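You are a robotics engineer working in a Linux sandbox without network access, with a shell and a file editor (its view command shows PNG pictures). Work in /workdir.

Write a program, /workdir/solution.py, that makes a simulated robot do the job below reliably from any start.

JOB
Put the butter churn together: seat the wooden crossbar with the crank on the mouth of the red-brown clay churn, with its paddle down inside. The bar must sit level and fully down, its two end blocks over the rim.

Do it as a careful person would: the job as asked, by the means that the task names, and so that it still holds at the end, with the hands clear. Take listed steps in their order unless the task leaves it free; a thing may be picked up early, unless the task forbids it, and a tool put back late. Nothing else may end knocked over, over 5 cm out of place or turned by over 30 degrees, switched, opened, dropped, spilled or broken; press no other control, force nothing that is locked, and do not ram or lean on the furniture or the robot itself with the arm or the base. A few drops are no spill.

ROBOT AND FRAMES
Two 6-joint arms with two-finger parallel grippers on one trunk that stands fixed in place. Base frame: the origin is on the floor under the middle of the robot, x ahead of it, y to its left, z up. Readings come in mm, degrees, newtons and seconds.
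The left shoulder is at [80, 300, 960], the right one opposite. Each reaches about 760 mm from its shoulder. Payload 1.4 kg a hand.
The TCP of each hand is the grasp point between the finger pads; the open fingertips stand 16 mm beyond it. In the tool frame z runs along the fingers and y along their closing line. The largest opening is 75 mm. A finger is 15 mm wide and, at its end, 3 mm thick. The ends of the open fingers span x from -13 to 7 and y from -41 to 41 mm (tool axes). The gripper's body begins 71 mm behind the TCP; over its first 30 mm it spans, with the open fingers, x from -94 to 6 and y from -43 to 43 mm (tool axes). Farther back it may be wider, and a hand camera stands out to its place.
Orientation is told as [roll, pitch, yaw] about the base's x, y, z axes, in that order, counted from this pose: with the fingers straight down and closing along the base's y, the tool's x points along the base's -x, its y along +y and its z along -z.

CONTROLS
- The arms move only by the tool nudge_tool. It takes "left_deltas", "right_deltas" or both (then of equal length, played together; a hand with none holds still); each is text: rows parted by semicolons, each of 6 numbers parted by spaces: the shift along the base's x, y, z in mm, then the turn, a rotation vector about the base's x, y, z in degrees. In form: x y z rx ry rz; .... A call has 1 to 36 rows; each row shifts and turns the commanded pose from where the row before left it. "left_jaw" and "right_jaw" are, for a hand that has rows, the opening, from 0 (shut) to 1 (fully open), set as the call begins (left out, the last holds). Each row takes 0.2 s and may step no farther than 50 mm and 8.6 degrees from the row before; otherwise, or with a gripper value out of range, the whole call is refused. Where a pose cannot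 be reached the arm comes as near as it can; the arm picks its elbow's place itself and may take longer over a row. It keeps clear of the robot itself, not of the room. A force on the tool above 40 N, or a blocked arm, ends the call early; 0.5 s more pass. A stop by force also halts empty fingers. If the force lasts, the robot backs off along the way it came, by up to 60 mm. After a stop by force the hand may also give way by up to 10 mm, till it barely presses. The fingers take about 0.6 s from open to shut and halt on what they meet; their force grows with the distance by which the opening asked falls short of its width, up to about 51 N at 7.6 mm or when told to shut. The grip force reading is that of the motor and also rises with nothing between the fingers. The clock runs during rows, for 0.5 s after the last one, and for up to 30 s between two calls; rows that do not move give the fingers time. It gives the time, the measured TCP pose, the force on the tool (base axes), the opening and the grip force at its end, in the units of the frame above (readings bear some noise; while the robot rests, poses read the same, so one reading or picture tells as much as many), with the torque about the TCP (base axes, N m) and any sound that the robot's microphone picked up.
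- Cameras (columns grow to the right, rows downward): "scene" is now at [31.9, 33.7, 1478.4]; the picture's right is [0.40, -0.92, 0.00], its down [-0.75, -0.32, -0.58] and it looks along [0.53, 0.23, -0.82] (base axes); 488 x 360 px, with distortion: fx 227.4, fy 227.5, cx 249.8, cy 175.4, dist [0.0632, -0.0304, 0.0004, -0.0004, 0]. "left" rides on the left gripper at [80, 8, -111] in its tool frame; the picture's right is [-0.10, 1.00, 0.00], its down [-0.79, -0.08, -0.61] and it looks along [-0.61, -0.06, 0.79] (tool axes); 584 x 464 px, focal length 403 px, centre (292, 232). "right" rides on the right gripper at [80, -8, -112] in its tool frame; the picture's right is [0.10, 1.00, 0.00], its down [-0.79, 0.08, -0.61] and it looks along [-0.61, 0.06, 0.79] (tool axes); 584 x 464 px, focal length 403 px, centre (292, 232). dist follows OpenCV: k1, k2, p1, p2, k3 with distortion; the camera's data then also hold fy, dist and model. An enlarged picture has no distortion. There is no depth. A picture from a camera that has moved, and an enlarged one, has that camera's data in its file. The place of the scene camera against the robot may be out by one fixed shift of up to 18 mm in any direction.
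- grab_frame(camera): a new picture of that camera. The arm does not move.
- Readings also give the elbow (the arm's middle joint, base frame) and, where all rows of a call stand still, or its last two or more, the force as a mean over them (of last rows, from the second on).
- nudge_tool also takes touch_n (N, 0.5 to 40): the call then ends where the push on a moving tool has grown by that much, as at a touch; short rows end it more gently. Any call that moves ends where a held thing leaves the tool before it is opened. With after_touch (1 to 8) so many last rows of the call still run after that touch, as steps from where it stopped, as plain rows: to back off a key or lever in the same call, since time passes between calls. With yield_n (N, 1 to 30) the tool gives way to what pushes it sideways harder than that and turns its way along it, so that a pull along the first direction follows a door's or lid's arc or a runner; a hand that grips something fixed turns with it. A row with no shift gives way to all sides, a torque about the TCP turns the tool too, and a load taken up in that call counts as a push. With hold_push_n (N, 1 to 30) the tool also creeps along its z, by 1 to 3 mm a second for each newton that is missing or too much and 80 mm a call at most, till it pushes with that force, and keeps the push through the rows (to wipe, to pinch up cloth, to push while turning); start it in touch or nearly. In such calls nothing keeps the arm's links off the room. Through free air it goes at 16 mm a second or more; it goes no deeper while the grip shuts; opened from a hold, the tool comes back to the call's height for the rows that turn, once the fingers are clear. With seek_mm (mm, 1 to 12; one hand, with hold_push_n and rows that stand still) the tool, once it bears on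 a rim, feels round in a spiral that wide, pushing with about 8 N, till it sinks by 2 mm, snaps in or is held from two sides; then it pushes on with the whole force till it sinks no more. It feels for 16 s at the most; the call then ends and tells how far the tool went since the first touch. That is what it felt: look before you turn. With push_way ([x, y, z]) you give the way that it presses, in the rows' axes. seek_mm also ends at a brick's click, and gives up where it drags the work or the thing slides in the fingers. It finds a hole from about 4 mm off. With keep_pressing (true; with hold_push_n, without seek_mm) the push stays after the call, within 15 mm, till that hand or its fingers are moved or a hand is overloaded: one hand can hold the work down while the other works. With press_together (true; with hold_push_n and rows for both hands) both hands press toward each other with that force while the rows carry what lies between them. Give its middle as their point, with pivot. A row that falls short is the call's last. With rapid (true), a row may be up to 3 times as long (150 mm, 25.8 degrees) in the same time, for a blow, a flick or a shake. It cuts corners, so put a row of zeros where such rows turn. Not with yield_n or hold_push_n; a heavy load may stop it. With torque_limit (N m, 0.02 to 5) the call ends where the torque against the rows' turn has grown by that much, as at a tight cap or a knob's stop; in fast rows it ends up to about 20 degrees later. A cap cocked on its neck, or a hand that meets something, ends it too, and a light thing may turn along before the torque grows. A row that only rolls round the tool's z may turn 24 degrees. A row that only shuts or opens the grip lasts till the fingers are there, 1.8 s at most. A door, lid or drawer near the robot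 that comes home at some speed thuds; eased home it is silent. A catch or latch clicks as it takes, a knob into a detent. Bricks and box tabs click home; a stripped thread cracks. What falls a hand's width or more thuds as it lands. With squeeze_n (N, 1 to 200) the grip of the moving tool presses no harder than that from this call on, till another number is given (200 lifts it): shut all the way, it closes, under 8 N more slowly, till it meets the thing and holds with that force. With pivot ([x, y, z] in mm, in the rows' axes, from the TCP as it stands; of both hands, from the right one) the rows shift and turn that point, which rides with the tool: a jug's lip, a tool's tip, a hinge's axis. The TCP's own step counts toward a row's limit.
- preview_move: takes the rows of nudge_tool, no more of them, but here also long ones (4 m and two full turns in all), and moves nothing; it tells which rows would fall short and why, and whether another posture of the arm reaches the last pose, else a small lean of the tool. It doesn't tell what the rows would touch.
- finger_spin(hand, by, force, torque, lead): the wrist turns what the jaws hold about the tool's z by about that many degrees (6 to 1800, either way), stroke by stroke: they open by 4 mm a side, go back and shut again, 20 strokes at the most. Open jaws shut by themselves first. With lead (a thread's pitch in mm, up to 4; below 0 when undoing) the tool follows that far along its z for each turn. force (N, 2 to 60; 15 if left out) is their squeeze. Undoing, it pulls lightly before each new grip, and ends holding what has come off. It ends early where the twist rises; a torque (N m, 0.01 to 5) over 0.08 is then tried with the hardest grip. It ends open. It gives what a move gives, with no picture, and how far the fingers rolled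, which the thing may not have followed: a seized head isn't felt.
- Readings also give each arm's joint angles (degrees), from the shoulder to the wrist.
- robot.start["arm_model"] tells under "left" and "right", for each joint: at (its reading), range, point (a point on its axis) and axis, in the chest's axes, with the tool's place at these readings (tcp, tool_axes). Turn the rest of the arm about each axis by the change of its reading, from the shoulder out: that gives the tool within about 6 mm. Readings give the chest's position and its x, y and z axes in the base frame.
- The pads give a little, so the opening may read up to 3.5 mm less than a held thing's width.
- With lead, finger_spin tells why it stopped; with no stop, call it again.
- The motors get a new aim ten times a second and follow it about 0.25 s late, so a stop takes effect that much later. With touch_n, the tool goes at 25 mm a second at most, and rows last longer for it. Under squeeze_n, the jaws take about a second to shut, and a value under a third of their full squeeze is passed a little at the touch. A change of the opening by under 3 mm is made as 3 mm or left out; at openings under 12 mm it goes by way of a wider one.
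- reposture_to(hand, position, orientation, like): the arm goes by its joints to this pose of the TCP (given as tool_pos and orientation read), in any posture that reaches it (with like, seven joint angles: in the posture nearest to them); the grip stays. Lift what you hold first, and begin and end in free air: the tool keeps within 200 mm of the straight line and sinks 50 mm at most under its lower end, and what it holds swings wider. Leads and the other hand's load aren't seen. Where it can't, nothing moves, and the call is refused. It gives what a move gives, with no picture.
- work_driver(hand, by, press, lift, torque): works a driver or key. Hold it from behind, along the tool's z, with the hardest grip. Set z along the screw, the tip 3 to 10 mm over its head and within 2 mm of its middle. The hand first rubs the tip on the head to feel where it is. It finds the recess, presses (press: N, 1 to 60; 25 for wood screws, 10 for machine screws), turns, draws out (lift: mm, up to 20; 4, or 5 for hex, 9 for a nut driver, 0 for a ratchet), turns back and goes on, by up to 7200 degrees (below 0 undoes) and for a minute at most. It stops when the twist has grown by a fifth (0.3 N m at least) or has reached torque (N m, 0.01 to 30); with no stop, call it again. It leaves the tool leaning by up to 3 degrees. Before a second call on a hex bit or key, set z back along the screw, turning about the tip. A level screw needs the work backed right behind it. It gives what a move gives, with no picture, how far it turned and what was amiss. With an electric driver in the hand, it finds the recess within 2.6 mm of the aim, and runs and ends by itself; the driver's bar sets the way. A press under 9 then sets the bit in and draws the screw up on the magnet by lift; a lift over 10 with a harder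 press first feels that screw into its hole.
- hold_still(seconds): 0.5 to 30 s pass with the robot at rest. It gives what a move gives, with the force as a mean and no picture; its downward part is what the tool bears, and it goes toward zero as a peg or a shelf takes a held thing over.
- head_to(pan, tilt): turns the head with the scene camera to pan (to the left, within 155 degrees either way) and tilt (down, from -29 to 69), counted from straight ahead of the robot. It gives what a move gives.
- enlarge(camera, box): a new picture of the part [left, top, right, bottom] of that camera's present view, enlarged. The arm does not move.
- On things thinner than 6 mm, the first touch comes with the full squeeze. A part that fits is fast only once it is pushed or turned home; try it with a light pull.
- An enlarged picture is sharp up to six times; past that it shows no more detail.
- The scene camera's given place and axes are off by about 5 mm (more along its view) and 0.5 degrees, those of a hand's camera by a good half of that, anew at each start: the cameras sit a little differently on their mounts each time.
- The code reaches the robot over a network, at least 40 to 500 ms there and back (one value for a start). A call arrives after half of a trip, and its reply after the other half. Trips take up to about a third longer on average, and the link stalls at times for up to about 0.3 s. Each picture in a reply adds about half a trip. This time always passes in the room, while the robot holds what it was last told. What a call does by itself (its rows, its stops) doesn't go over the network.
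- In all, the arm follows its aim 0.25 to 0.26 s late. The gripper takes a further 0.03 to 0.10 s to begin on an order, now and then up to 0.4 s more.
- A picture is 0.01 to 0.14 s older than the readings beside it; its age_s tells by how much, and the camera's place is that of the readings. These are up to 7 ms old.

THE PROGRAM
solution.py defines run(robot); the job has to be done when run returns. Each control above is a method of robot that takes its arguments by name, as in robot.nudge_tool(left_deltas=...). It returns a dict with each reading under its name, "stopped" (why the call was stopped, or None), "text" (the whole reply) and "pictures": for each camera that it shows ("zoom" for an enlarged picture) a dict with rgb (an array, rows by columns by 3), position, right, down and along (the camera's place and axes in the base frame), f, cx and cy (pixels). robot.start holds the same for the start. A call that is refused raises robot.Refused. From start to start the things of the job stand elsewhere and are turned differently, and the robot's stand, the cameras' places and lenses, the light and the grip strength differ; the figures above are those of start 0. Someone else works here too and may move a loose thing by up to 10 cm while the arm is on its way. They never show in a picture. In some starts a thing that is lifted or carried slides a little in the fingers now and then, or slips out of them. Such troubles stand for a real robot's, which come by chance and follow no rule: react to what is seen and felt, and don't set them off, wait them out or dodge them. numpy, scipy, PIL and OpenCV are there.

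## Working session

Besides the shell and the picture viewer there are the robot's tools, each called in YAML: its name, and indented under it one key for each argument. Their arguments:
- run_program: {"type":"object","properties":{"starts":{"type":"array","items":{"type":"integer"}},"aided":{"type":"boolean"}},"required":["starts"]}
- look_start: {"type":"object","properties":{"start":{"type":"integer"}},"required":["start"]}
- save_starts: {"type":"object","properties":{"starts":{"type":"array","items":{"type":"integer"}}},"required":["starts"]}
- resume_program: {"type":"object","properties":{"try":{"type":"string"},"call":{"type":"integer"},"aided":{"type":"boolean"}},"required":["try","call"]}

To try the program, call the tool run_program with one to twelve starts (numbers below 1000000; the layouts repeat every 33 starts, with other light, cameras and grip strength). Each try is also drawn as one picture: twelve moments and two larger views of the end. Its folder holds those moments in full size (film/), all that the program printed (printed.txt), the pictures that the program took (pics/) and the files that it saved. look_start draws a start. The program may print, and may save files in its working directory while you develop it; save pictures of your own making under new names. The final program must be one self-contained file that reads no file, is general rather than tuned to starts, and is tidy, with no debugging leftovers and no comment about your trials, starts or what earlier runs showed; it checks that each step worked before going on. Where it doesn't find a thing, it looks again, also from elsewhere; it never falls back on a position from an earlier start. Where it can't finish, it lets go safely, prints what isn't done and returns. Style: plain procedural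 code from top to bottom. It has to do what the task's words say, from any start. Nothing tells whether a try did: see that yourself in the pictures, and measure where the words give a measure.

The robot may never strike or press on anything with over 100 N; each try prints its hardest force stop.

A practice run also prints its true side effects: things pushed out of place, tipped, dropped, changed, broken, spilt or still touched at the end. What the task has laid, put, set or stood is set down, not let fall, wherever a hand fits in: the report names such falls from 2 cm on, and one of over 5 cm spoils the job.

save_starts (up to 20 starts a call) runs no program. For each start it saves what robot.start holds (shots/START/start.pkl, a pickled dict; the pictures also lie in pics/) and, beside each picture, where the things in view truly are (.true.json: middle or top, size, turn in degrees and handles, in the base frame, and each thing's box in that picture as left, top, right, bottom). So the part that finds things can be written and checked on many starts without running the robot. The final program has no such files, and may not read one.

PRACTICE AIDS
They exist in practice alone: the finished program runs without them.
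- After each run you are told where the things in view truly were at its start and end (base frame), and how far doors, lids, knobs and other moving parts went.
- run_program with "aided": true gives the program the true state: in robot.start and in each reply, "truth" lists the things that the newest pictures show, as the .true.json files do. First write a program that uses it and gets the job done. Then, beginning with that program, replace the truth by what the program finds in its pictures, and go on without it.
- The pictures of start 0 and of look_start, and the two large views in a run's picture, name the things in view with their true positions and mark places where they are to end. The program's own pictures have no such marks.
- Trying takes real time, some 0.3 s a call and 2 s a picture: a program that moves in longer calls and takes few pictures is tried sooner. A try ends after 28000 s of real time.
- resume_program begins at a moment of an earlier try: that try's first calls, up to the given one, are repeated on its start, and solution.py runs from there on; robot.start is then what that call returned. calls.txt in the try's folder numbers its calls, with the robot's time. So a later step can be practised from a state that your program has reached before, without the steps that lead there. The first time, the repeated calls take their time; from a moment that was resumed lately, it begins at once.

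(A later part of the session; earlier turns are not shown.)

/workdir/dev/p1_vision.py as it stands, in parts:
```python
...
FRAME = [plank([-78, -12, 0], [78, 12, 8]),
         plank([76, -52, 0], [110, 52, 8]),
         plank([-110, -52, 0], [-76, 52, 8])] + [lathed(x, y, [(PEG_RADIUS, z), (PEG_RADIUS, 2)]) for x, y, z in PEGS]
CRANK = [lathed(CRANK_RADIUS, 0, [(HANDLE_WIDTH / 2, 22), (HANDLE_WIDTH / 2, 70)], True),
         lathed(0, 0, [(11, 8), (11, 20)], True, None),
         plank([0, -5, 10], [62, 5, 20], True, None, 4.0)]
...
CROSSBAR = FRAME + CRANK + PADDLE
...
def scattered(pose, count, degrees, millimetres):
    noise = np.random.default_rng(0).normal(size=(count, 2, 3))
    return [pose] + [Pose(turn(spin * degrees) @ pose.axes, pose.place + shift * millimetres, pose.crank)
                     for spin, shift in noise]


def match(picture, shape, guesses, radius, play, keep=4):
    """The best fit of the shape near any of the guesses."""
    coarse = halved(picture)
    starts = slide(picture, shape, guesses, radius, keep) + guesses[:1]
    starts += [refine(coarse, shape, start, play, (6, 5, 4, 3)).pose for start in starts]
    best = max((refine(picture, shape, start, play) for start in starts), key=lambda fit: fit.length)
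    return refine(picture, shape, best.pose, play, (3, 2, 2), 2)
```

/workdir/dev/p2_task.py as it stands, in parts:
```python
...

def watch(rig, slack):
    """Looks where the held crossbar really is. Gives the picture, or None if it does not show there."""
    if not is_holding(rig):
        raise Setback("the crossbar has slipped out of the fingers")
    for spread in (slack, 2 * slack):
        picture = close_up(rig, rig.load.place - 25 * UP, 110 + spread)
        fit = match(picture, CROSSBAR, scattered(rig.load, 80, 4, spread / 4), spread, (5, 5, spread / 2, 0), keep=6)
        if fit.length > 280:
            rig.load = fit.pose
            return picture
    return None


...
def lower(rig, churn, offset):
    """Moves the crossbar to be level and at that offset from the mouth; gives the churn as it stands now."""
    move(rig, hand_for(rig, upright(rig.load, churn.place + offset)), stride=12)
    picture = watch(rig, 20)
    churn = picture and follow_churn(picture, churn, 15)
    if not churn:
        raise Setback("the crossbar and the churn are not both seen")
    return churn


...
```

```bash
cd /workdir && cat dev/p1_vision.py && cat dev/build.sh && cat dev/wrap.py && cat dev/lg.sh
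```

```text
"""Seat the crossbar of the butter churn on the churn's mouth, paddle inside.

Both things are found by matching their outlines to the pictures. A hand takes
the crossbar by its crank handle, guided by its own camera; the scene camera
then guides the bar onto the rim. Lengths are in mm and angles in degrees.
"""
from collections import namedtuple
from contextlib import suppress
from types import SimpleNamespace

import cv2
import numpy as np
from scipy.spatial.transform import Rotation

UP = np.array([0.0, 0.0, 1.0])
HANDS = ("left", "right")

Pose = namedtuple("Pose", "axes place crank", defaults=(0.0,))
Part = namedtuple("Part", "corners rounding on_crank colour")
Match = namedtuple("Match", "pose length share")


class Setback(Exception):
    """A step did not work."""


# ------------------------------------------------------------------ geometry

def turn(vector):
    return Rotation.from_rotvec(vector, degrees=True).as_matrix()


def turn_between(start, end):
    return Rotation.from_matrix(end @ start.T).as_rotvec(degrees=True)


def size(vector):
    return float(np.linalg.norm(vector))


def unit(vector):
    return vector / (size(vector) + 1e-9)


def flat(vector):
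    return vector * np.array([1.0, 1.0, 0.0])


def bearing(vector):
    return np.degrees(np.arctan2(vector[1], vector[0]))


def heading(angle):
    return turn(angle * UP)[:, 0]


def tilt(pose):
    return np.degrees(np.arccos(np.clip(pose.axes[2, 2], -1, 1)))


def righting(pose):
    """The shortest turn that stands the pose upright."""
    return turn(unit(np.cross(pose.axes[:, 2], UP)) * tilt(pose))


def tool_axes(roll, pitch, yaw):
    return Rotation.from_euler("xyz", [roll, pitch, yaw], degrees=True).as_matrix() @ np.diag([-1.0, 1.0, -1.0])


def carried(pose, start, end):
    """Where a pose ends that rides along with the motion from start to end."""
    spin = end.axes @ start.axes.T
    return Pose(spin @ pose.axes, end.place + spin @ (pose.place - start.place), pose.crank)


# ------------------------------------------------------------ the two things

def plank(low, high, on_crank=False, colour="wood", rounding=1.0):
    low, high = np.add(low, rounding), np.subtract(high, rounding)
    corners = [[x, y, z] for x in (low[0], high[0]) for y in (low[1], high[1]) for z in (low[2], high[2])]
    return Part(np.array(corners), rounding, on_crank, colour)


def lathed(x, y, profile, on_crank=False, colour="wood", sides=16):
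    angles = np.arange(sides) * 2 * np.pi / sides
    rings = [np.c_[x + r * np.cos(angles), y + r * np.sin(angles), np.full(sides, z)] for r, z in profile]
    return Part(np.vstack(rings), 0.0, on_crank, colour)


# The crossbar's origin is where the shaft meets the bar's underside; x runs along the bar.
FOOT = 140.0
PEG_LENGTH = 21.5
CRANK_RADIUS = 60.3
HANDLE_WIDTH = 22.4
PADDLE_RADIUS = 35.0
BAR_CORNER = np.array([110.0, 52.0])
PEG_RADIUS = 4.8
PEGS = np.array([[x, y, -PEG_LENGTH] for x in (-95.4, 95.4) for y in (-45.2, 45.2)])
FRAME = [plank([-78, -12, 0], [78, 12, 8]),
         plank([76, -52, 0], [110, 52, 8]),
         plank([-110, -52, 0], [-76, 52, 8])] + [lathed(x, y, [(PEG_RADIUS, z), (PEG_RADIUS, 2)]) for x, y, z in PEGS]
CRANK = [lathed(CRANK_RADIUS, 0, [(HANDLE_WIDTH / 2, 22), (HANDLE_WIDTH / 2, 70)], True),
         lathed(0, 0, [(11, 8), (11, 20)], True, None),
         plank([0, -5, 10], [62, 5, 20], True, None, 4.0)]
PADDLE = [lathed(0, 0, [(5, -FOOT), (5, -5)], True),
          plank([-PADDLE_RADIUS, -3, -FOOT], [PADDLE_RADIUS, 3, -105], True),
          plank([-3, -PADDLE_RADIUS, -FOOT], [3, PADDLE_RADIUS, -105], True)]
CROSSBAR = FRAME + CRANK + PADDLE

# The churn's origin is the middle of its mouth.
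CHURN_HEIGHT = 153.0
RIM_RADIUS = 95.0
CHURN = [lathed(0, 0, [(77.5, -CHURN_HEIGHT), (84.5, -143), (85.7, -28)], colour="glaze", sides=48),
         lathed(0, 0, [(85.7, -28), (RIM_RADIUS, -2.5), (92.7, 0)], colour="glaze", sides=48)]


def crank_axes(bar):
    return bar.axes @ turn(bar.crank * UP)


def handle_point(bar, height=42.0):
    return bar.place + crank_axes(bar) @ [CRANK_RADIUS, 0.0, height]


# ---------------------------------------------------------- outline matching

def ramp(value, zero, one):
    return np.clip((value - zero) / (one - zero), 0, 1)


def with_colours(picture):
    """Adds maps of how much each pixel looks like wood and like clay."""
    rgb = picture["rgb"].astype(np.float32)
    logs = np.log(cv2.GaussianBlur(rgb, (0, 0), 1.0) + 6)
    red, yellow = logs[..., 0] - logs[..., 1], logs[..., 1] - logs[..., 2]
    brick = red - 0.6 * yellow
    wood = ramp(red, 0.07, 0.17) * ramp(brick, 0.36, 0.26) * ramp(yellow - 2 * red, 0.32, 0.17) * ramp(yellow, 0, 0.08)
    clay = ramp(brick, 0.18, 0.30) * ramp(yellow - red, 0.2, 0) * ramp(yellow, 0, 0.1)
    return dict(picture, wood=wood, clay=clay, glaze=np.maximum(clay, 0.6 * wood),
                smooth=cv2.GaussianBlur(rgb, (0, 0), 0.7),
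                axes=np.array([picture["right"], picture["down"], picture["along"]], float),
                middle=np.array([picture["cx"], picture["cy"]], float))


def halved(picture):
    rgb = cv2.resize(picture["rgb"], None, fx=0.5, fy=0.5, interpolation=cv2.INTER_AREA)
    return with_colours(dict(picture, rgb=rgb, f=picture["f"] / 2,
                             cx=picture["cx"] / 2 - 0.25, cy=picture["cy"] / 2 - 0.25))


def project(picture, points):
    local = (points - picture["position"]) @ picture["axes"].T
    return local[..., :2] / local[..., 2:] * picture["f"] + picture["middle"], local[..., 2]


def ray(picture, pixel):
    return np.append((pixel - picture["middle"]) / picture["f"], 1.0) @ picture["axes"]


def sight_normals(picture, pixels, normals):
    """Normals of the planes through the camera and the given edge pieces."""
    return np.c_[normals * picture["f"], -(normals * (pixels - picture["middle"])).sum(1)] @ picture["axes"]


def outline(picture, shape, pose, spacing):
    """Samples of the shape's outline: points, pixels, outward normals, whether on the crank."""
    turned = crank_axes(pose)
    hulls, samples = [], []
    for index, part in enumerate(shape):
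        corners = part.corners @ (turned if part.on_crank else pose.axes).T + pose.place
        pixels, depth = project(picture, corners)
        if depth.min() < 10:
            continue
        tail = cv2.convexHull(pixels.astype(np.float32), returnPoints=False)[:, 0]
        head = np.roll(tail, -1)
        sides = pixels[head] - pixels[tail]
        lengths = np.linalg.norm(sides, axis=1) + 1e-9
        normals = np.c_[sides[:, 1], -sides[:, 0]] / lengths[:, None]
        hulls.append((index, normals, (normals * pixels[tail]).sum(1) + part.rounding * picture["f"] / depth[tail]))
        if part.colour is None:
            continue
        marks = np.r_[0, np.cumsum(lengths)]
        along = np.arange(spacing / 2, min(marks[-1], 4000), spacing)
        side = np.searchsorted(marks, along) - 1
        a, b, share = tail[side], head[side], (along - marks[side]) / lengths[side]
        share = share * depth[a] / (share * depth[a] + (1 - share) * depth[b])
        outward = sight_normals(picture, pixels[a], normals[side])
        outward *= part.rounding / np.linalg.norm(outward, axis=1)[:, None]
        points = corners[a] + share[:, None] * (corners[b] - corners[a]) + outward
        samples.append((points, normals[side], np.full(len(side), index)))
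    if not samples:
        return np.zeros((0, 3)), np.zeros((0, 2)), np.zeros((0, 2)), np.zeros(0, bool)
    points, normals, owner = (np.concatenate(column) for column in zip(*samples))
    pixels = project(picture, points)[0]
    seen = ((pixels > 3) & (pixels < np.array(picture["rgb"].shape[1::-1]) - 4)).all(1)
    for index, hull_normals, offsets in hulls:
        seen &= (owner == index) | (((pixels + 2 * normals) @ hull_normals.T - offsets).max(1) > 0)
    on_crank = np.array([part.on_crank for part in shape])[owner]
    return points[seen], pixels[seen], normals[seen], on_crank[seen]


def nearest_edges(picture, colour, pixels, normals, reach):
    """For each sample: how far out the likeliest edge of that colour lies, and how clear it is."""
    steps = np.arange(-reach - 4, reach + 4.01, 0.5)
    across = np.array([-1.5, 0, 1.5])[:, None] * (normals[:, ::-1] * [-1, 1])[:, None, None]
    grid = pixels[:, None, None] + steps[:, None, None] * normals[:, None, None] + across
    spots = grid.reshape(len(pixels), -1, 2).astype(np.float32)
    rgb, tint = (cv2.remap(image, spots, None, cv2.INTER_LINEAR, borderMode=cv2.BORDER_REPLICATE)
                 .reshape(grid.shape[:3] + image.shape[2:]).mean(2) for image in (picture["smooth"], picture[colour]))
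    jump = np.linalg.norm(rgb[:, 10:-6] - rgb[:, 6:-10], axis=2)
    contrast = jump / ((rgb[:, 10:-6] + rgb[:, 6:-10]).mean(2) / 2 + 25)
    inside = (tint[:, :-16] + tint[:, 2:-14] + tint[:, 4:-12]) / 3
    outside = (tint[:, 16:] + tint[:, 14:-2] + tint[:, 12:-4]) / 3
    clear = ramp(contrast, 0, 0.25) * (0.8 + 0.2 * ramp(contrast, 0, 1)) * ramp(inside, 0, 0.67) * (1 - 0.75 * outside)
    clear = clear[:, 1:-1] * ((jump[:, 1:-1] >= jump[:, :-2]) & (jump[:, 1:-1] > jump[:, 2:]))
    steps = steps[9:-9]
    rows, best = np.arange(len(pixels)), (clear * np.exp(-0.5 * (steps / reach) ** 2)).argmax(1)
    before, peak, after = (jump[rows, best + k] for k in range(3))
    fine = 0.25 * np.clip((after - before) / np.maximum(2 * peak - before - after, 1e-3), -1, 1)
    return steps[best] + fine, clear[rows, best]


def refine(picture, shape, pose, play, reaches=(6, 5, 4, 3, 2, 2), spacing=4):
    """Pulls the outline onto the picture's edges. play: how far tilt, yaw, place and crank may be off."""
    stiffness = np.diag(1 / np.maximum(np.repeat(play, [2, 1, 3, 1]), 1e-3) ** 2)
    total = np.zeros(7)
    for reach in reaches:
        points, pixels, normals, on_crank = outline(picture, shape, pose, spacing)
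        if len(points) < 12:
            return Match(pose, 0.0, 0.0)
        gaps, clear = nearest_edges(picture, shape[0].colour, pixels, normals, reach)
        by_shift = sight_normals(picture, pixels, normals) / project(picture, points)[1][:, None]
        by_turn = np.radians(np.cross(points - pose.place, by_shift))
        slopes = np.c_[by_turn, by_shift, by_turn @ pose.axes[:, 2] * on_crank]
        step = np.zeros(7)
        for width in reach * np.array([1.0, 0.6, 0.4, 0.3]):
            weighted = slopes.T * clear / (1 + ((gaps - slopes @ step) / width) ** 2) ** 2
            step = np.linalg.solve(weighted @ slopes + stiffness, weighted @ gaps - stiffness @ total)
        total += step
        pose = Pose(turn(step[:3]) @ pose.axes, pose.place + step[3:6], pose.crank + step[6])
    hits = ramp(clear, 0, 0.5) * np.exp(-0.5 * ((gaps - slopes @ step) / 0.8) ** 2)
    return Match(pose, hits.sum() * spacing, hits.mean())


def slide(picture, shape, guesses, radius, keep, shrink=3):
    """Slides each guess across the picture, by up to radius mm; gives those that fit best."""
    tint = cv2.resize(picture[shape[0].colour], None, fx=1 / shrink, fy=1 / shrink, interpolation=cv2.INTER_AREA)
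    tint = cv2.GaussianBlur(tint, (0, 0), 0.9)
    distance = np.median([size(guess.place - picture["position"]) for guess in guesses])
    span = int(radius * picture["f"] / distance / shrink) + 1
    slopes = np.stack([cv2.Sobel(tint, -1, 1, 0), cv2.Sobel(tint, -1, 0, 1)])
    slopes = np.pad(slopes, [(0, 0), (span, span + 1), (span, span + 1)])
    windows = np.lib.stride_tricks.sliding_window_view(slopes, (2 * span + 1, 2 * span + 1), axis=(1, 2))
    ranked = []
    for guess in guesses:
        points, pixels, normals, _ = outline(picture, shape, guess, 3 * shrink)
        if len(points) < 5:
            continue
        columns, rows = ((pixels + 0.5) / shrink).astype(int).T
        scores = -np.einsum("nc,cnij->ij", normals.astype(np.float32), windows[:, rows, columns])
        offset = (np.array(np.unravel_index(scores.argmax(), scores.shape))[::-1] - span) * shrink
        shift = offset @ picture["axes"][:2] * project(picture, points)[1].mean() / picture["f"]
        ranked.append((scores.max(), guess._replace(place=guess.place + shift)))
    return [guess for _, guess in sorted(ranked, key=lambda item: -item[0])[:keep]]


def scattered(pose, count, degrees, millimetres):
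    noise = np.random.default_rng(0).normal(size=(count, 2, 3))
    return [pose] + [Pose(turn(spin * degrees) @ pose.axes, pose.place + shift * millimetres, pose.crank)
                     for spin, shift in noise]


def match(picture, shape, guesses, radius, play, keep=4):
    """The best fit of the shape near any of the guesses."""
    coarse = halved(picture)
    starts = slide(picture, shape, guesses, radius, keep) + guesses[:1]
    starts += [refine(coarse, shape, start, play, (6, 5, 4, 3)).pose for start in starts]
    best = max((refine(picture, shape, start, play) for start in starts), key=lambda fit: fit.length)
    return refine(picture, shape, best.pose, play, (3, 2, 2), 2)
#!/bin/bash
cd /workdir
if [ "$1" = final ]; then cat dev/p1_vision.py dev/p2_task.py > solution.py; else cat dev/p1_vision.py dev/p2_task.py dev/wrap.py > solution.py; fi
python -m py_compile solution.py && rm -rf __pycache__ && wc -l solution.py


# ===== practice logging
import pickle as _pk, sys as _sys, time as _tm
np.set_printoptions(precision=1, suppress=True, linewidth=200)
_L=[]; _T={}; _log=open('log.txt','w'); _S={'n':0,'pic':None}
def _say(*a): print(*a,file=_log,flush=True)
def _ps(p): return f"{p.place} yaw {bearing(p.axes[:,0]):.0f} tilt {tilt(p):.1f} cr {p.crank:.0f}"
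def _tr():
    b=_T.get('churn crossbar'); c=_T.get('butter churn')
    return '' if not b or not c else f"  TRUE bar {np.array(b['centre'])+[0,0,7]} yaw {b['yaw']} tilt {b['tilt']} churn {c['centre'][:2]}"
class _R:
    def __init__(s,r): s.r=r; s.start=r.start; s.Refused=r.Refused
    def __getattr__(s,name):
        def f(**k):
            r=getattr(s.r,name)(**k); _S['n']+=1
            for t in r.get('truth') or []: _T[t['name']]=t
            if r.get('pictures'):
                p=list(r['pictures'].values())[0]; _L.append(dict(n=_S['n'],name=name,k=k,pic=p,truth=dict(_T),fits=[],state=_S.get('state')))
                _say(f"#{_S['n']} pic{len(_L)-1} {name} {k}{_tr()}")
            if name=='nudge_tool':
                h='left' if 'left_deltas' in k else 'right'; _S['state']={a:b for a,b in r.items() if a not in('truth','pictures')}
                d=np.array([[float(x) for x in row.split()] for row in k[h+'_deltas'].split(';')]).sum(0)
                _say(f"#{_S['n']} t={r['time_s']} {h} d={d} jaw={k.get(h+'_jaw')} -> {r[h+'_tool_pos']} {r[h+'_orientation']} w={r[h+'_gripper_width']} F={r.get(h+'_mean force')} stop={r['stopped']}")
                known=('time_s','left','right','chest','head')
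                extra=[l for l in r['text'].splitlines() if not l.startswith(known) and not l.startswith('truth')]
                if extra: _say('   TEXT',extra)
            return r
        return f
def _spy(name):
    g=globals()[name]
    def f(picture,shape,*a,**k):
        t=_tm.time(); m=g(picture,shape,*a,**k)
        if _sys._getframe(1).f_code.co_name!='fit_resting_bar':
            kind='churn' if shape is CHURN else f'bar{len(shape)}'
            _say(f"      {_sys._getframe(1).f_code.co_name} {kind} {_ps(m.pose)} len {m.length:.0f} share {m.share:.2f} ({_tm.time()-t:.1f}s)")
            _L[-1]['fits'].append((kind,tuple(m.pose),m.length,m.share))
        return m
    globals()[name]=f
_spy('match'); _spy('fit_resting_bar')
def _note(name):
    g=globals()[name]
    def f(*a,**k):
        _say('>>',name,[np.round(x,1) for x in a if isinstance(x,(int,float,np.ndarray))])
        try: return g(*a,**k)
        except Setback as e:
            _say('!!',name,e); raise
    globals()[name]=f
for _n in ('park','survey','pick_up','lift','carry','seat','lower','let_go','put_back','back_out'):
    if _n in globals(): _note(_n)
_run=run
def run(robot):
    try: _run(_R(robot))
    finally: _pk.dump(_L,open('log.pkl','wb'))
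#!/bin/bash
sed -n "/${2:-.}/,\$p" /workdir/runs/$1/log.txt | cut -c1-200 | sed -E "s/\{'camera': '([a-z]+)'(, 'box'.*\])?\}/\1/"
```

```bash
cd /workdir && python - <<'E'
import re
p='dev/p2_task.py'
s=open(p).read()
s=s.replace('''def watch(rig, slack):
    """Looks''','''def watch(rig, slack, shape=CROSSBAR):
    """Looks''')
s=s.replace('''fit = match(picture, CROSSBAR, scattered(rig.load, 80, 4, spread / 4), spread, (5, 5, spread / 2, 0), keep=6)''','''fit = match(picture, shape, scattered(rig.load, 80, 4, spread / 4), spread, (5, 5, spread / 2, 0), keep=6)''')
s=s.replace('''    picture = watch(rig, 20)
    churn = picture''','''    picture = watch(rig, 20, FRAME + CRANK)
    churn = picture''')
open(p,'w').write(s)
E
dev/build.sh; ls runs
```

```text
773 solution.py
002_start1
004_start0
005_start0
006_start0
006_start1
007_start10
007_start11
007_start12
007_start13
007_start2
007_start3
007_start4
007_start5
007_start6
007_start7
007_start8
007_start9
008_start0
009_start5
010_start5
011_start4
011_start5
012_start14
012_start15
012_start16
012_start5
013_start17
013_start18
013_start19
013_start20
013_start21
013_start22
013_start23
013_start24
013_start25
013_start26
013_start27
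013_start28
```

run_program:
  starts: [5,17,19,23]
  aided: true

```text
start 5: the program ran to its end; ended at 91 s after 47 calls; force stops 0; side effects: none; picture: runs/014_start5/film.png
truly, at the start (base frame, mm): churn crossbar middle [680.0, 100.0, 933.0], turned -180.0 degrees; butter churn middle [679.0, -133.0, 876.0], turned -36.0 degrees; churn crank middle [659.0, 100.0, 905.0], turned to 0.0 degrees (shut 0.0, open 360.0)
truly, at the end (base frame, mm): churn crossbar middle [678.0, -135.0, 947.0], turned 172.0 degrees
truly, parts that move: churn crank turns from 0 (shut) to 360 (open) degrees: 0 at the start, 0 to 0 on the way, -0 at the end
The crossbar sits level on the churn with its paddle inside.

start 17: the program ran to its end; ended at 92 s after 49 calls; force stops 0; side effects: none; picture: runs/014_start17/film.png
truly, at the start (base frame, mm): churn crossbar middle [630.0, 150.0, 933.0], turned -180.0 degrees; churn crank middle [609.0, 150.0, 905.0], turned to 0.0 degrees (shut 0.0, open 360.0); butter churn middle [620.0, -91.0, 876.0], turned 57.0 degrees; linen top drawer middle [671.0, -400.0, 606.0], slid to 0.0 (shut 0.0, open 360.0); beetroot middle [800.0, -280.0, 826.0], turned -24.0 degrees; batter cup middle [799.0, 320.0, 838.0], turned 170.0 degrees; peanut bowl middle [821.0, -411.0, 821.0], turned -36.0 degrees
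truly, at the end (base frame, mm): churn crossbar middle [622.0, -92.0, 947.0], turned 171.0 degrees
truly, parts that move: churn crank turns from 0 (shut) to 360 (open) degrees: 0 at the start, -0.3 to 0 on the way, -0.3 at the end; linen top drawer slides from 0 (shut) to 360 (open) mm: 0 at the start, 0 to 0 on the way, 0 at the end
The crossbar sits level on the churn with its paddle inside.

start 19: the program ran to its end; ended at 90 s after 47 calls; force stops 0; side effects: none; picture: runs/014_start19/film.png
truly, at the start (base frame, mm): churn crossbar middle [630.0, 150.0, 933.0], turned -180.0 degrees; churn crank middle [609.0, 150.0, 905.0], turned to 0.0 degrees (shut 0.0, open 360.0); butter churn middle [633.0, -65.0, 876.0], turned 104.0 degrees; linen top drawer middle [671.0, -400.0, 606.0], slid to 0.0 (shut 0.0, open 360.0); batter cup middle [799.0, 320.0, 838.0], turned 170.0 degrees; beetroot middle [800.0, -280.0, 826.0], turned -24.0 degrees; peanut bowl middle [821.0, -411.0, 821.0], turned -36.0 degrees
truly, at the end (base frame, mm): churn crossbar middle [634.0, -66.0, 947.0], turned 174.0 degrees
truly, parts that move: churn crank turns from 0 (shut) to 360 (open) degrees: 0 at the start, -0.1 to 0.3 on the way, 0.3 at the end; linen top drawer slides from 0 (shut) to 360 (open) mm: 0 at the start, 0 to 0 on the way, 0 at the end
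The crossbar sits level on the churn with its paddle inside.

start 23: the program ran to its end; ended at 108 s after 49 calls; force stops 0; side effects: none; picture: runs/014_start23/film.png
truly, at the start (base frame, mm): churn crossbar middle [630.0, 100.0, 933.0], turned -180.0 degrees; butter churn middle [643.0, -154.0, 876.0], turned 22.0 degrees; churn crank middle [609.0, 100.0, 905.0], turned to 0.0 degrees (shut 0.0, open 360.0); batter cup middle [799.0, 270.0, 838.0], turned 170.0 degrees; beetroot middle [800.0, -330.0, 826.0], turned -24.0 degrees; linen top drawer middle [671.0, -450.0, 606.0], slid to 0.0 (shut 0.0, open 360.0)
truly, at the end (base frame, mm): churn crossbar middle [643.0, -155.0, 947.0], turned 171.0 degrees; churn crank middle [622.0, -151.0, 918.0], turned to -0.5 degrees (shut 0.0, open 360.0)
truly, parts that move: churn crank turns from 0 (shut) to 360 (open) degrees: 0 at the start, -0.6 to 0 on the way, -0.5 at the end; linen top drawer slides from 0 (shut) to 360 (open) mm: 0 at the start, 0 to 0 on the way, 0 at the end
The crossbar sits level on the churn with its paddle inside.
```

```bash
cd /workdir && dev/lg.sh 014_start23 '>> lift'; dev/lg.sh 014_start17 '>> lift'
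```

```text
>> lift []
#26 t=57.1 right d=[ -0.2  -0.3 191.1   0.4  -0.2   0. ] jaw=None -> [563.5, 95.4, 1144.7] [10.0, -81.2, 28.1] w=22.3 F=[-1.28, -1.01, -1.83] stop=None
#27 t=60.3 right d=[ 2.9  3.9 34.7  3.5 -4.6 -0.1] jaw=None -> [568.5, 100.2, 1175.5] [25.8, -86.3, 12.3] w=22.3 F=[-4.78, -3.8, -4.14] stop=None
#28 pic12 enlarge scene  TRUE bar [ 630.  101. 1123.] yaw -180.0 tilt 2 churn [643.0, -154.0]
      watch bar13 [ 638.7  109.  1127.3] yaw 1 tilt 1.8 cr 180 len 590 share 0.49 (0.8s)
>> carry []
#29 t=67.1 right d=[  15.9 -244.7    3.7    1.2   -1.4  -11.7] jaw=None -> [584.1, -142.9, 1183.9] [70.6, -87.0, -44.5] w=22.1 F=[-2.37, -0.1, -1.1] stop=None
#30 pic13 enlarge scene  TRUE bar [ 641. -151. 1131.] yaw 170.0 tilt 4 churn [643.0, -154.0]
      watch bar13 [ 652.9 -144.3 1135.7] yaw -9 tilt 4.2 cr 180 len 743 share 0.61 (0.8s)
#31 pic14 enlarge scene  TRUE bar [ 641. -151. 1131.] yaw 170.0 tilt 5 churn [643.0, -154.0]
      fit_churn churn [ 654.3 -146.9  957.8] yaw -0 tilt 0.2 cr 0 len 520 share 0.89 (0.3s)
>> seat []
>> lower [array([ 0.,  0., 60.])]
#32 t=74.4 right d=[  -1.6   -2.6 -122.5   -0.5   -4.2    0. ] jaw=None -> [582.7, -144.4, 1061.1] [152.9, -87.8, -126.8] w=22.1 F=[-0.5, 0.71, 0.15] stop=None
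#33 pic15 enlarge scene  TRUE bar [ 639. -154. 1009.] yaw 171.0 tilt 4 churn [643.0, -154.0]
      watch bar10 [ 652.2 -147.5 1012.8] yaw -9 tilt 3.4 cr 180 len 570 share 0.56 (0.6s)
      fit_churn churn [ 654.9 -147.3  956.9] yaw 0 tilt 0.2 cr 0 len 373 share 0.59 (0.2s)
>> lower [array([ 0. ,  0. , 33.5])]
#34 t=78.1 right d=[ -0.1  -0.5 -24.9   1.1  -3.2   0. ] jaw=None -> [582.8, -145.7, 1036.9] [179.6, -84.5, -153.1] w=22.1 F=[0.56, 0.25, 0.62] stop=None
#35 pic16 enlarge scene  TRUE bar [ 643. -155.  989.] yaw 171.0 tilt 0 churn [643.0, -154.0]
      watch bar10 [ 653.2 -147.3  994.3] yaw -8 tilt 0.1 cr 180 len 557 share 0.54 (0.6s)
      fit_churn churn [ 654.7 -147.1  957.2] yaw 0 tilt 0.3 cr 0 len 397 share 0.58 (0.2s)
>> lower [array([0., 0., 8.])]
#36 t=82.0 right d=[  1.3   0.2 -28.9  -0.   -0.    0. ] jaw=None -> [583.8, -145.7, 1007.1] [179.4, -84.6, -152.9] w=22.1 F=[-0.71, 0.77, 0.71] stop=None
#37 pic17 enlarge scene  TRUE bar [ 644. -155.  959.] yaw 171.0 tilt 0 churn [643.0, -154.0]
      watch bar10 [ 656.2 -147.9  963. ] yaw -8 tilt 0.3 cr 180 len 507 share 0.50 (0.6s)
      fit_churn churn [ 653.8 -147.1  957.9] yaw -0 tilt 0.2 cr 0 len 447 share 0.59 (0.3s)
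>> lower [array([0., 0., 0.])]
#38 t=85.3 right d=[-1.7  0.5 -5.5  0.3 -0.   0. ] jaw=None -> [582.6, -145.3, 1001.9] [179.5, -84.3, -152.9] w=22.1 F=[0.66, 0.06, -0.82] stop=None
#39 pic18 enlarge scene  TRUE bar [ 643. -155.  954.] yaw 171.0 tilt 0 churn [643.0, -154.0]
      watch bar10 [ 654.6 -148.   958.4] yaw -8 tilt 0.4 cr 180 len 514 share 0.50 (0.6s)
      fit_churn churn [ 653.6 -147.2  958.1] yaw 0 tilt 0.1 cr 0 len 456 share 0.57 (0.4s)
>> let_go []
#40 t=89.7 right d=[0. 0. 0. 0. 0. 0.] jaw=1 -> [583.5, -145.2, 1020.2] [-173.9, -80.0, -159.5] w=75.0 F=[-0.7, 0.32, -0.62] stop=None
#41 t=92.6 right d=[-53.6 -27.    8.    0.    0.    0. ] jaw=None -> [531.9, -171.7, 1030.9] [-173.2, -79.7, -160.6] w=75.0 F=[4.67, 1.43, -1.73] stop=None
#42 t=96.2 right d=[-37.7 -18.4  69.3 -19.1  41.    0.1] jaw=None -> [492.1, -191.2, 1107.2] [0.1, -56.4, 26.9] w=75.0 F=[-4.7, -0.91, -4.33] stop=None
>> park []
#43 t=99.5 right d=[-141.2  -35.5  -37.2   -4.1   10.7  -12.8] jaw=None -> [354.9, -226.4, 1072.0] [-0.1, -45.4, 14.7] w=75.0 F=[2.79, -0.31, 2.42] stop=None
#44 t=102.9 right d=[ -23.  -200.4   -2.     0.1    0.4  -39.6] jaw=None -> [325.5, -426.3, 1065.3] [0.0, -43.6, -25.2] w=75.0 F=[-2.19, 1.91, -3.0] stop=None
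>> survey []
#46 pic19 grab_frame scene  TRUE bar [ 643. -155.  954.] yaw 171.0 tilt 0 churn [643.0, -154.0]
#47 pic20 enlarge scene  TRUE bar [ 643. -155.  954.] yaw 171.0 tilt 0 churn [643.0, -154.0]
#48 pic21 enlarge scene  TRUE bar [ 643. -155.  954.] yaw 171.0 tilt 0 churn [643.0, -154.0]
      fit_churn churn [ 654.2 -147.1  957.7] yaw -0 tilt 0.3 cr 0 len 784 share 0.83 (0.2s)
#49 pic22 enlarge scene  TRUE bar [ 643. -155.  954.] yaw 171.0 tilt 0 churn [643.0, -154.0]
      find_bar bar10 [ 654.4 -148.   959. ] yaw -8 tilt 0.1 cr 180 len 704 share 0.68 (0.6s)
>> lift []
#26 t=49.2 right d=[ -1.6  -1.2 189.4  -0.2  -0.1  -0. ] jaw=None -> [561.3, 149.0, 1138.0] [18.9, -79.1, 22.7] w=22.4 F=[-5.63, -5.9, -5.33] stop=None
#27 t=52.0 right d=[ 4.5  2.6 37.4  3.7 -5.  -0.4] jaw=None -> [567.3, 153.6, 1173.0] [33.6, -84.7, 7.7] w=22.4 F=[-2.75, -3.05, -3.07] stop=None
#28 pic12 enlarge scene  TRUE bar [ 628.  153. 1126.] yaw 180.0 tilt 1 churn [620.0, -91.0]
      watch bar13 [ 619.1  145.2 1128.7] yaw 180 tilt 0.5 cr -0 len 495 share 0.40 (0.8s)
>> carry []
#29 t=57.8 right d=[  -8.9 -235.1    2.2    0.8    0.1   -9.3] jaw=None -> [556.3, -80.2, 1180.0] [49.9, -84.3, -17.9] w=22.4 F=[-0.85, 0.12, -0.98] stop=None
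#30 pic13 enlarge scene  TRUE bar [ 614.  -88. 1136.] yaw 171.0 tilt 2 churn [620.0, -91.0]
      watch bar13 [ 604.8  -96.2 1137.7] yaw 170 tilt 1.6 cr -0 len 689 share 0.54 (0.8s)
#31 pic14 enlarge scene  TRUE bar [ 614.  -88. 1135.] yaw 171.0 tilt 2 churn [620.0, -91.0]
      fit_churn churn [608.4 -98.9 956.7] yaw -0 tilt 0.3 cr 0 len 505 share 0.87 (0.2s)
>> seat []
>> lower [array([ 0.,  0., 60.])]
#32 t=64.0 right d=[   4.3   -1.9 -122.4   -1.5   -0.3    0. ] jaw=None -> [559.1, -82.4, 1057.1] [39.2, -84.1, -7.3] w=22.4 F=[0.03, 0.11, 0.27] stop=None
#33 pic15 enlarge scene  TRUE bar [ 617.  -91. 1012.] yaw 170.0 tilt 1 churn [620.0, -91.0]
      watch bar10 [ 606.7  -99.4 1015.1] yaw 170 tilt 1.2 cr -0 len 497 share 0.43 (0.7s)
      fit_churn churn [608.7 -99.1 956.1] yaw 0 tilt 0.5 cr 0 len 388 share 0.61 (0.2s)
>> lower [array([ 0. ,  0. , 33.5])]
#34 t=67.2 right d=[  1.8   0.6 -27.   -0.7  -1.    0. ] jaw=None -> [560.5, -82.2, 1029.7] [29.6, -84.9, 2.4] w=22.4 F=[0.04, 0.25, 0.5] stop=None
#35 pic16 enlarge scene  TRUE bar [619. -92. 985.] yaw 171.0 tilt 0 churn [620.0, -91.0]
      watch bar10 [ 607.8 -100.2  989.6] yaw 170 tilt 0.3 cr -0 len 520 share 0.45 (0.5s)
      fit_churn churn [608.8 -99.2 956. ] yaw 0 tilt 0.5 cr 0 len 401 share 0.58 (0.2s)
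>> lower [array([0., 0., 8.])]
#36 t=70.3 right d=[  1.2   0.9 -26.1   0.1  -0.3   0. ] jaw=None -> [561.1, -82.1, 1004.4] [28.1, -85.3, 3.8] w=22.4 F=[0.23, 0.26, 0.55] stop=None
#37 pic17 enlarge scene  TRUE bar [620. -92. 961.] yaw 171.0 tilt 1 churn [620.0, -91.0]
      watch bar10 [ 610.6 -100.5  962.8] yaw 170 tilt 0.3 cr -0 len 487 share 0.43 (0.6s)
      fit_churn churn [608.  -99.2 956.6] yaw 0 tilt 0.3 cr 0 len 432 share 0.57 (0.2s)
>> lower [array([0., 0., 0.])]
#38 t=73.0 right d=[-1.2  1.1 -6.8  0.2  0.1  0. ] jaw=None -> [561.4, -80.7, 998.8] [32.1, -86.0, -0.1] w=22.4 F=[0.14, -0.07, 0.9] stop=None
#39 pic18 enlarge scene  TRUE bar [622. -92. 956.] yaw 171.0 tilt 1 churn [620.0, -91.0]
      watch bar10 [ 612.4 -100.   957.4] yaw 170 tilt 0.7 cr -0 len 482 share 0.42 (0.6s)
      fit_churn churn [607.8 -99.2 956.8] yaw -0 tilt 0.2 cr 0 len 470 share 0.60 (0.3s)
>> let_go []
#40 t=76.6 right d=[0. 0. 0. 0. 0. 0.] jaw=1 -> [564.9, -80.0, 1015.1] [116.1, -88.9, -84.1] w=75.0 F=[0.64, 0.01, -0.68] stop=None
#41 t=79.1 right d=[-50.9 -31.8   8.    0.    0.    0. ] jaw=None -> [516.5, -109.4, 1027.5] [135.8, -88.8, -103.8] w=75.0 F=[4.25, 2.32, -0.54] stop=None
#42 t=82.0 right d=[-36.4 -23.6  67.6 -19.7  30.    0.3] jaw=None -> [477.9, -135.1, 1099.6] [0.3, -56.2, 31.9] w=75.0 F=[-4.17, -1.85, -3.78] stop=None
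>> park []
#43 t=85.0 right d=[-138.8  -54.8  -29.6   -5.2    9.9  -10.6] jaw=None -> [343.2, -189.2, 1071.4] [-0.2, -45.0, 22.0] w=75.0 F=[2.6, -0.22, 2.64] stop=None
#44 t=88.5 right d=[ -11.3 -237.6   -1.4    0.1   -0.   -46.9] jaw=None -> [326.6, -425.4, 1067.2] [-0.2, -44.1, -24.8] w=75.0 F=[-1.25, 1.69, -2.39] stop=None
>> survey []
#46 pic19 grab_frame scene  TRUE bar [622. -92. 954.] yaw 171.0 tilt 0 churn [620.0, -91.0]
#47 pic20 enlarge scene  TRUE bar [622. -92. 954.] yaw 171.0 tilt 0 churn [620.0, -91.0]
#48 pic21 enlarge scene  TRUE bar [622. -92. 954.] yaw 171.0 tilt 0 churn [620.0, -91.0]
      fit_churn churn [608.9 -99.2 956.2] yaw 0 tilt 0.4 cr 0 len 775 share 0.84 (0.3s)
#49 pic22 enlarge scene  TRUE bar [622. -92. 954.] yaw 171.0 tilt 0 churn [620.0, -91.0]
      find_bar bar10 [609.9 -99.7 958.3] yaw -10 tilt 0.6 cr 179 len 714 share 0.61 (0.7s)
```

View /workdir/runs/014_start23/film.png

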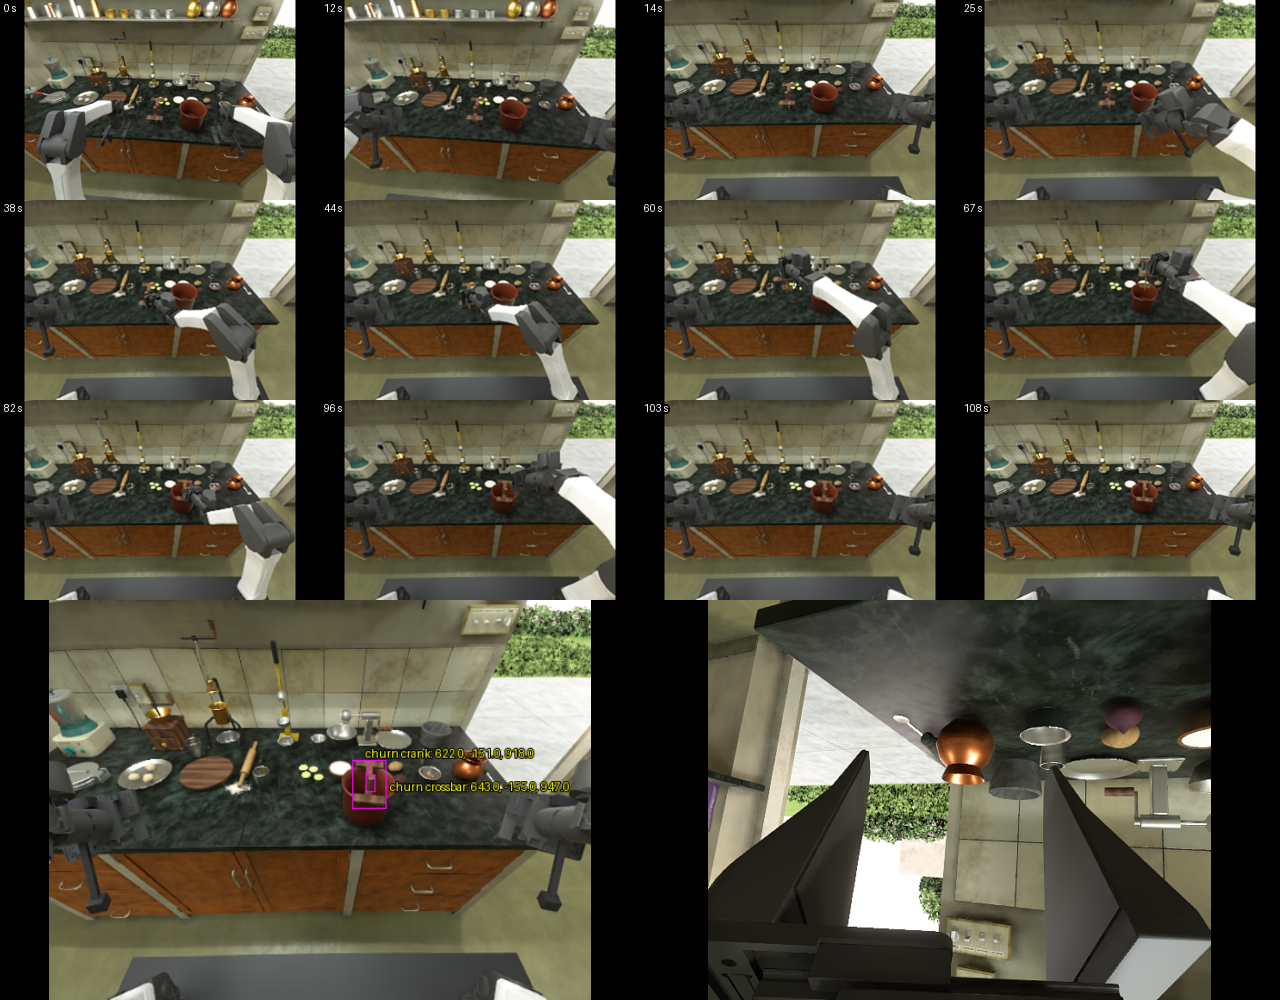

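run_program:
  starts: [29,30,31,32,33,34,35,36,37,38,39,40]
  aided: false

```text
start 29: the program ran to its end; ended at 86 s after 52 calls; force stops 0; side effects: none; picture: runs/015_start29/film.png
truly, at the start (base frame, mm): churn crossbar middle [680.0, 150.0, 933.0], turned -180.0 degrees; butter churn middle [631.0, -211.0, 876.0], turned 91.0 degrees; churn crank middle [659.0, 150.0, 905.0], turned to 0.0 degrees (shut 0.0, open 360.0); linen top drawer middle [721.0, -400.0, 606.0], slid to 0.0 (shut 0.0, open 360.0)
truly, at the end (base frame, mm): churn crossbar middle [632.0, -210.0, 947.0], turned 163.0 degrees; churn crank middle [612.0, -204.0, 918.0], turned to -0.3 degrees (shut 0.0, open 360.0); butter churn middle [631.0, -211.0, 876.0], turned 91.0 degrees
truly, parts that move: churn crank turns from 0 (shut) to 360 (open) degrees: 0 at the start, -0.3 to 0 on the way, -0.3 at the end; linen top drawer slides from 0 (shut) to 360 (open) mm: 0 at the start, 0 to 0 on the way, 0 at the end
The crossbar sits level on the churn with its paddle inside.

start 30: the program ran to its end; ended at 89 s after 45 calls; force stops 0; side effects: none; picture: runs/015_start30/film.png
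truly, at the start (base frame, mm): churn crossbar middle [630.0, 150.0, 933.0], turned -180.0 degrees; butter churn middle [596.0, -211.0, 876.0], turned 102.0 degrees; churn crank middle [609.0, 150.0, 905.0], turned to 0.0 degrees (shut 0.0, open 360.0); linen top drawer middle [671.0, -400.0, 606.0], slid to 0.0 (shut 0.0, open 360.0); batter cup middle [799.0, 320.0, 838.0], turned 170.0 degrees; peanut bowl middle [821.0, -411.0, 821.0], turned -36.0 degrees
truly, at the end (base frame, mm): churn crossbar middle [599.0, -212.0, 947.0], turned 162.0 degrees; churn crank middle [579.0, -205.0, 918.0], turned to 0.3 degrees (shut 0.0, open 360.0); butter churn middle [596.0, -211.0, 876.0], turned 102.0 degrees
truly, parts that move: churn crank turns from 0 (shut) to 360 (open) degrees: 0 at the start, 0 to 0.7 on the way, 0.3 at the end; linen top drawer slides from 0 (shut) to 360 (open) mm: 0 at the start, 0 to 0 on the way, 0 at the end
The crossbar sits level on the churn with its paddle inside.

start 31: the program ran to its end; ended at 79 s after 47 calls; force stops 0; side effects: none; picture: runs/015_start31/film.png
truly, at the start (base frame, mm): churn crossbar middle [680.0, 100.0, 933.0], turned -180.0 degrees; butter churn middle [627.0, -174.0, 876.0], turned -17.0 degrees; churn crank middle [659.0, 100.0, 905.0], turned to 0.0 degrees (shut 0.0, open 360.0)
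truly, at the end (base frame, mm): churn crossbar middle [627.0, -176.0, 947.0], turned 169.0 degrees; churn crank middle [606.0, -172.0, 918.0], turned to 0.5 degrees (shut 0.0, open 360.0); butter churn middle [627.0, -174.0, 876.0], turned -17.0 degrees
truly, parts that move: churn crank turns from 0 (shut) to 360 (open) degrees: 0 at the start, -0.2 to 0.5 on the way, 0.5 at the end
The crossbar sits level on the churn with its paddle inside.

start 32: the program ran to its end; ended at 93 s after 47 calls; force stops 0; side effects: none; picture: runs/015_start32/film.png
truly, at the start (base frame, mm): churn crossbar middle [680.0, 150.0, 933.0], turned -180.0 degrees; churn crank middle [659.0, 150.0, 905.0], turned to 0.0 degrees (shut 0.0, open 360.0); butter churn middle [712.0, -30.0, 876.0], turned 178.0 degrees; linen top drawer middle [721.0, -400.0, 606.0], slid to 0.0 (shut 0.0, open 360.0)
truly, at the end (base frame, mm): churn crossbar middle [711.0, -31.0, 947.0], turned 175.0 degrees
truly, parts that move: churn crank turns from 0 (shut) to 360 (open) degrees: 0 at the start, -0.2 to 0 on the way, -0.2 at the end; linen top drawer slides from 0 (shut) to 360 (open) mm: 0 at the start, 0 to 0 on the way, 0 at the end
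The crossbar sits level on the churn with its paddle inside.

start 33: the program ran to its end; ended at 88 s after 47 calls; force stops 0; side effects: none; picture: runs/015_start33/film.png
truly, at the start (base frame, mm): churn crossbar middle [630.0, 150.0, 933.0], turned -180.0 degrees; churn crank middle [609.0, 150.0, 905.0], turned to 0.0 degrees (shut 0.0, open 360.0); butter churn middle [655.0, -36.0, 876.0], turned 105.0 degrees; linen top drawer middle [671.0, -400.0, 606.0], slid to 0.0 (shut 0.0, open 360.0); batter cup middle [799.0, 320.0, 838.0], turned 170.0 degrees; beetroot middle [800.0, -280.0, 826.0], turned -24.0 degrees; peanut bowl middle [821.0, -411.0, 821.0], turned -36.0 degrees
truly, at the end (base frame, mm): churn crossbar middle [656.0, -36.0, 947.0], turned 178.0 degrees
truly, parts that move: churn crank turns from 0 (shut) to 360 (open) degrees: 0 at the start, -0.3 to 0.3 on the way, 0.3 at the end; linen top drawer slides from 0 (shut) to 360 (open) mm: 0 at the start, 0 to 0 on the way, 0 at the end
The crossbar sits level on the churn with its paddle inside.

start 34: the program ran to its end; ended at 96 s after 49 calls; force stops 0; side effects: none; picture: runs/015_start34/film.png
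truly, at the start (base frame, mm): churn crossbar middle [630.0, 150.0, 933.0], turned -180.0 degrees; butter churn middle [574.0, -156.0, 876.0], turned 92.0 degrees; churn crank middle [609.0, 150.0, 905.0], turned to 0.0 degrees (shut 0.0, open 360.0); linen top drawer middle [671.0, -400.0, 606.0], slid to 0.0 (shut 0.0, open 360.0); batter cup middle [799.0, 320.0, 838.0], turned 170.0 degrees; beetroot middle [800.0, -280.0, 826.0], turned -24.0 degrees; peanut bowl middle [821.0, -411.0, 821.0], turned -36.0 degrees
truly, at the end (base frame, mm): churn crossbar middle [570.0, -156.0, 947.0], turned 167.0 degrees; churn crank middle [550.0, -151.0, 918.0], turned to -0.1 degrees (shut 0.0, open 360.0); butter churn middle [574.0, -156.0, 876.0], turned 92.0 degrees
truly, parts that move: churn crank turns from 0 (shut) to 360 (open) degrees: 0 at the start, -0.3 to 0 on the way, -0.1 at the end; linen top drawer slides from 0 (shut) to 360 (open) mm: 0 at the start, 0 to 0 on the way, 0 at the end
The crossbar sits level on the churn with its paddle inside.

start 35: the program ran to its end; ended at 87 s after 47 calls; force stops 0; side effects: none; picture: runs/015_start35/film.png
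truly, at the start (base frame, mm): churn crossbar middle [630.0, 100.0, 933.0], turned -180.0 degrees; churn crank middle [609.0, 100.0, 905.0], turned to 0.0 degrees (shut 0.0, open 360.0); butter churn middle [620.0, -83.0, 876.0], turned -85.0 degrees; batter cup middle [799.0, 270.0, 838.0], turned 170.0 degrees; beetroot middle [800.0, -330.0, 826.0], turned -24.0 degrees; linen top drawer middle [671.0, -450.0, 606.0], slid to 0.0 (shut 0.0, open 360.0)
truly, at the end (base frame, mm): churn crossbar middle [620.0, -83.0, 947.0], turned -172.0 degrees
truly, parts that move: churn crank turns from 0 (shut) to 360 (open) degrees: 0 at the start, -0.6 to 0.1 on the way, -0.2 at the end; linen top drawer slides from 0 (shut) to 360 (open) mm: 0 at the start, 0 to 0 on the way, 0 at the end
The crossbar sits level on the churn with its paddle inside.

start 36: the program ran to its end; ended at 80 s after 45 calls; force stops 0; side effects: none; picture: runs/015_start36/film.png
truly, at the start (base frame, mm): churn crossbar middle [680.0, 150.0, 933.0], turned -180.0 degrees; churn crank middle [659.0, 150.0, 905.0], turned to 0.0 degrees (shut 0.0, open 360.0); butter churn middle [635.0, -87.0, 876.0], turned -170.0 degrees; linen top drawer middle [721.0, -400.0, 606.0], slid to 0.0 (shut 0.0, open 360.0)
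truly, at the end (base frame, mm): churn crossbar middle [632.0, -86.0, 947.0], turned 149.0 degrees
truly, parts that move: churn crank turns from 0 (shut) to 360 (open) degrees: 0 at the start, -0.7 to 0 on the way, -0.7 at the end; linen top drawer slides from 0 (shut) to 360 (open) mm: 0 at the start, 0 to 0 on the way, 0 at the end
The crossbar sits level on the churn with its paddle inside.

start 37: the program ran to its end; ended at 90 s after 45 calls; force stops 0; side effects: none; picture: runs/015_start37/film.png
truly, at the start (base frame, mm): churn crossbar middle [630.0, 200.0, 933.0], turned -180.0 degrees; churn crank middle [609.0, 200.0, 905.0], turned to 0.0 degrees (shut 0.0, open 360.0); butter churn middle [562.0, -56.0, 876.0], turned 173.0 degrees; linen top drawer middle [671.0, -350.0, 606.0], slid to 0.0 (shut 0.0, open 360.0); batter cup middle [799.0, 370.0, 838.0], turned 170.0 degrees; beetroot middle [800.0, -230.0, 826.0], turned -24.0 degrees; peanut bowl middle [821.0, -361.0, 821.0], turned -36.0 degrees
truly, at the end (base frame, mm): churn crossbar middle [559.0, -55.0, 947.0], turned 147.0 degrees
truly, parts that move: churn crank turns from 0 (shut) to 360 (open) degrees: 0 at the start, 0 to 0.9 on the way, 0.8 at the end; linen top drawer slides from 0 (shut) to 360 (open) mm: 0 at the start, 0 to 0 on the way, 0 at the end
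The crossbar sits level on the churn with its paddle inside.

start 38: the program ran to its end; ended at 149 s after 80 calls; force stops 0; side effects: none; picture: runs/015_start38/film.png
truly, at the start (base frame, mm): churn crossbar middle [680.0, 100.0, 933.0], turned -180.0 degrees; butter churn middle [679.0, -133.0, 876.0], turned -36.0 degrees; churn crank middle [659.0, 100.0, 905.0], turned to 0.0 degrees (shut 0.0, open 360.0)
truly, at the end (base frame, mm): churn crossbar middle [680.0, -134.0, 947.0], turned 171.0 degrees
truly, parts that move: churn crank turns from 0 (shut) to 360 (open) degrees: 0 at the start, -0.8 to 0 on the way, -0.8 at the end
Setback: the right arm did not get the crossbar high enough.
The crossbar sits level on the churn with its paddle inside.

start 39: the program ran to its end; ended at 85 s after 45 calls; force stops 0; side effects: none; picture: runs/015_start39/film.png
truly, at the start (base frame, mm): churn crossbar middle [630.0, 100.0, 933.0], turned -180.0 degrees; butter churn middle [578.0, -119.0, 876.0], turned 58.0 degrees; churn crank middle [609.0, 100.0, 905.0], turned to 0.0 degrees (shut 0.0, open 360.0); batter cup middle [799.0, 270.0, 838.0], turned 170.0 degrees; beetroot middle [800.0, -330.0, 826.0], turned -24.0 degrees; linen top drawer middle [671.0, -450.0, 606.0], slid to 0.0 (shut 0.0, open 360.0)
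truly, at the end (base frame, mm): churn crossbar middle [575.0, -119.0, 947.0], turned -166.0 degrees; churn crank middle [554.0, -123.0, 918.0], turned to -1.2 degrees (shut 0.0, open 360.0); butter churn middle [578.0, -119.0, 876.0], turned 58.0 degrees
truly, parts that move: churn crank turns from 0 (shut) to 360 (open) degrees: 0 at the start, -1.2 to 0 on the way, -1.2 at the end; linen top drawer slides from 0 (shut) to 360 (open) mm: 0 at the start, 0 to 0 on the way, 0 at the end
The crossbar sits level on the churn with its paddle inside.

start 40: the program ran to its end; ended at 99 s after 50 calls; force stops 0; side effects: none; picture: runs/015_start40/film.png
truly, at the start (base frame, mm): churn crossbar middle [680.0, 150.0, 933.0], turned -180.0 degrees; butter churn middle [644.0, -199.0, 876.0], turned 141.0 degrees; churn crank middle [659.0, 150.0, 905.0], turned to 0.0 degrees (shut 0.0, open 360.0); linen top drawer middle [721.0, -400.0, 606.0], slid to 0.0 (shut 0.0, open 360.0)
truly, at the end (base frame, mm): churn crossbar middle [645.0, -200.0, 947.0], turned 169.0 degrees; churn crank middle [624.0, -196.0, 918.0], turned to 1.0 degrees (shut 0.0, open 360.0); butter churn middle [644.0, -199.0, 876.0], turned 141.0 degrees
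truly, parts that move: churn crank turns from 0 (shut) to 360 (open) degrees: 0 at the start, 0 to 1 on the way, 1 at the end; linen top drawer slides from 0 (shut) to 360 (open) mm: 0 at the start, 0 to 0 on the way, 0 at the end
The crossbar sits level on the churn with its paddle inside.
```

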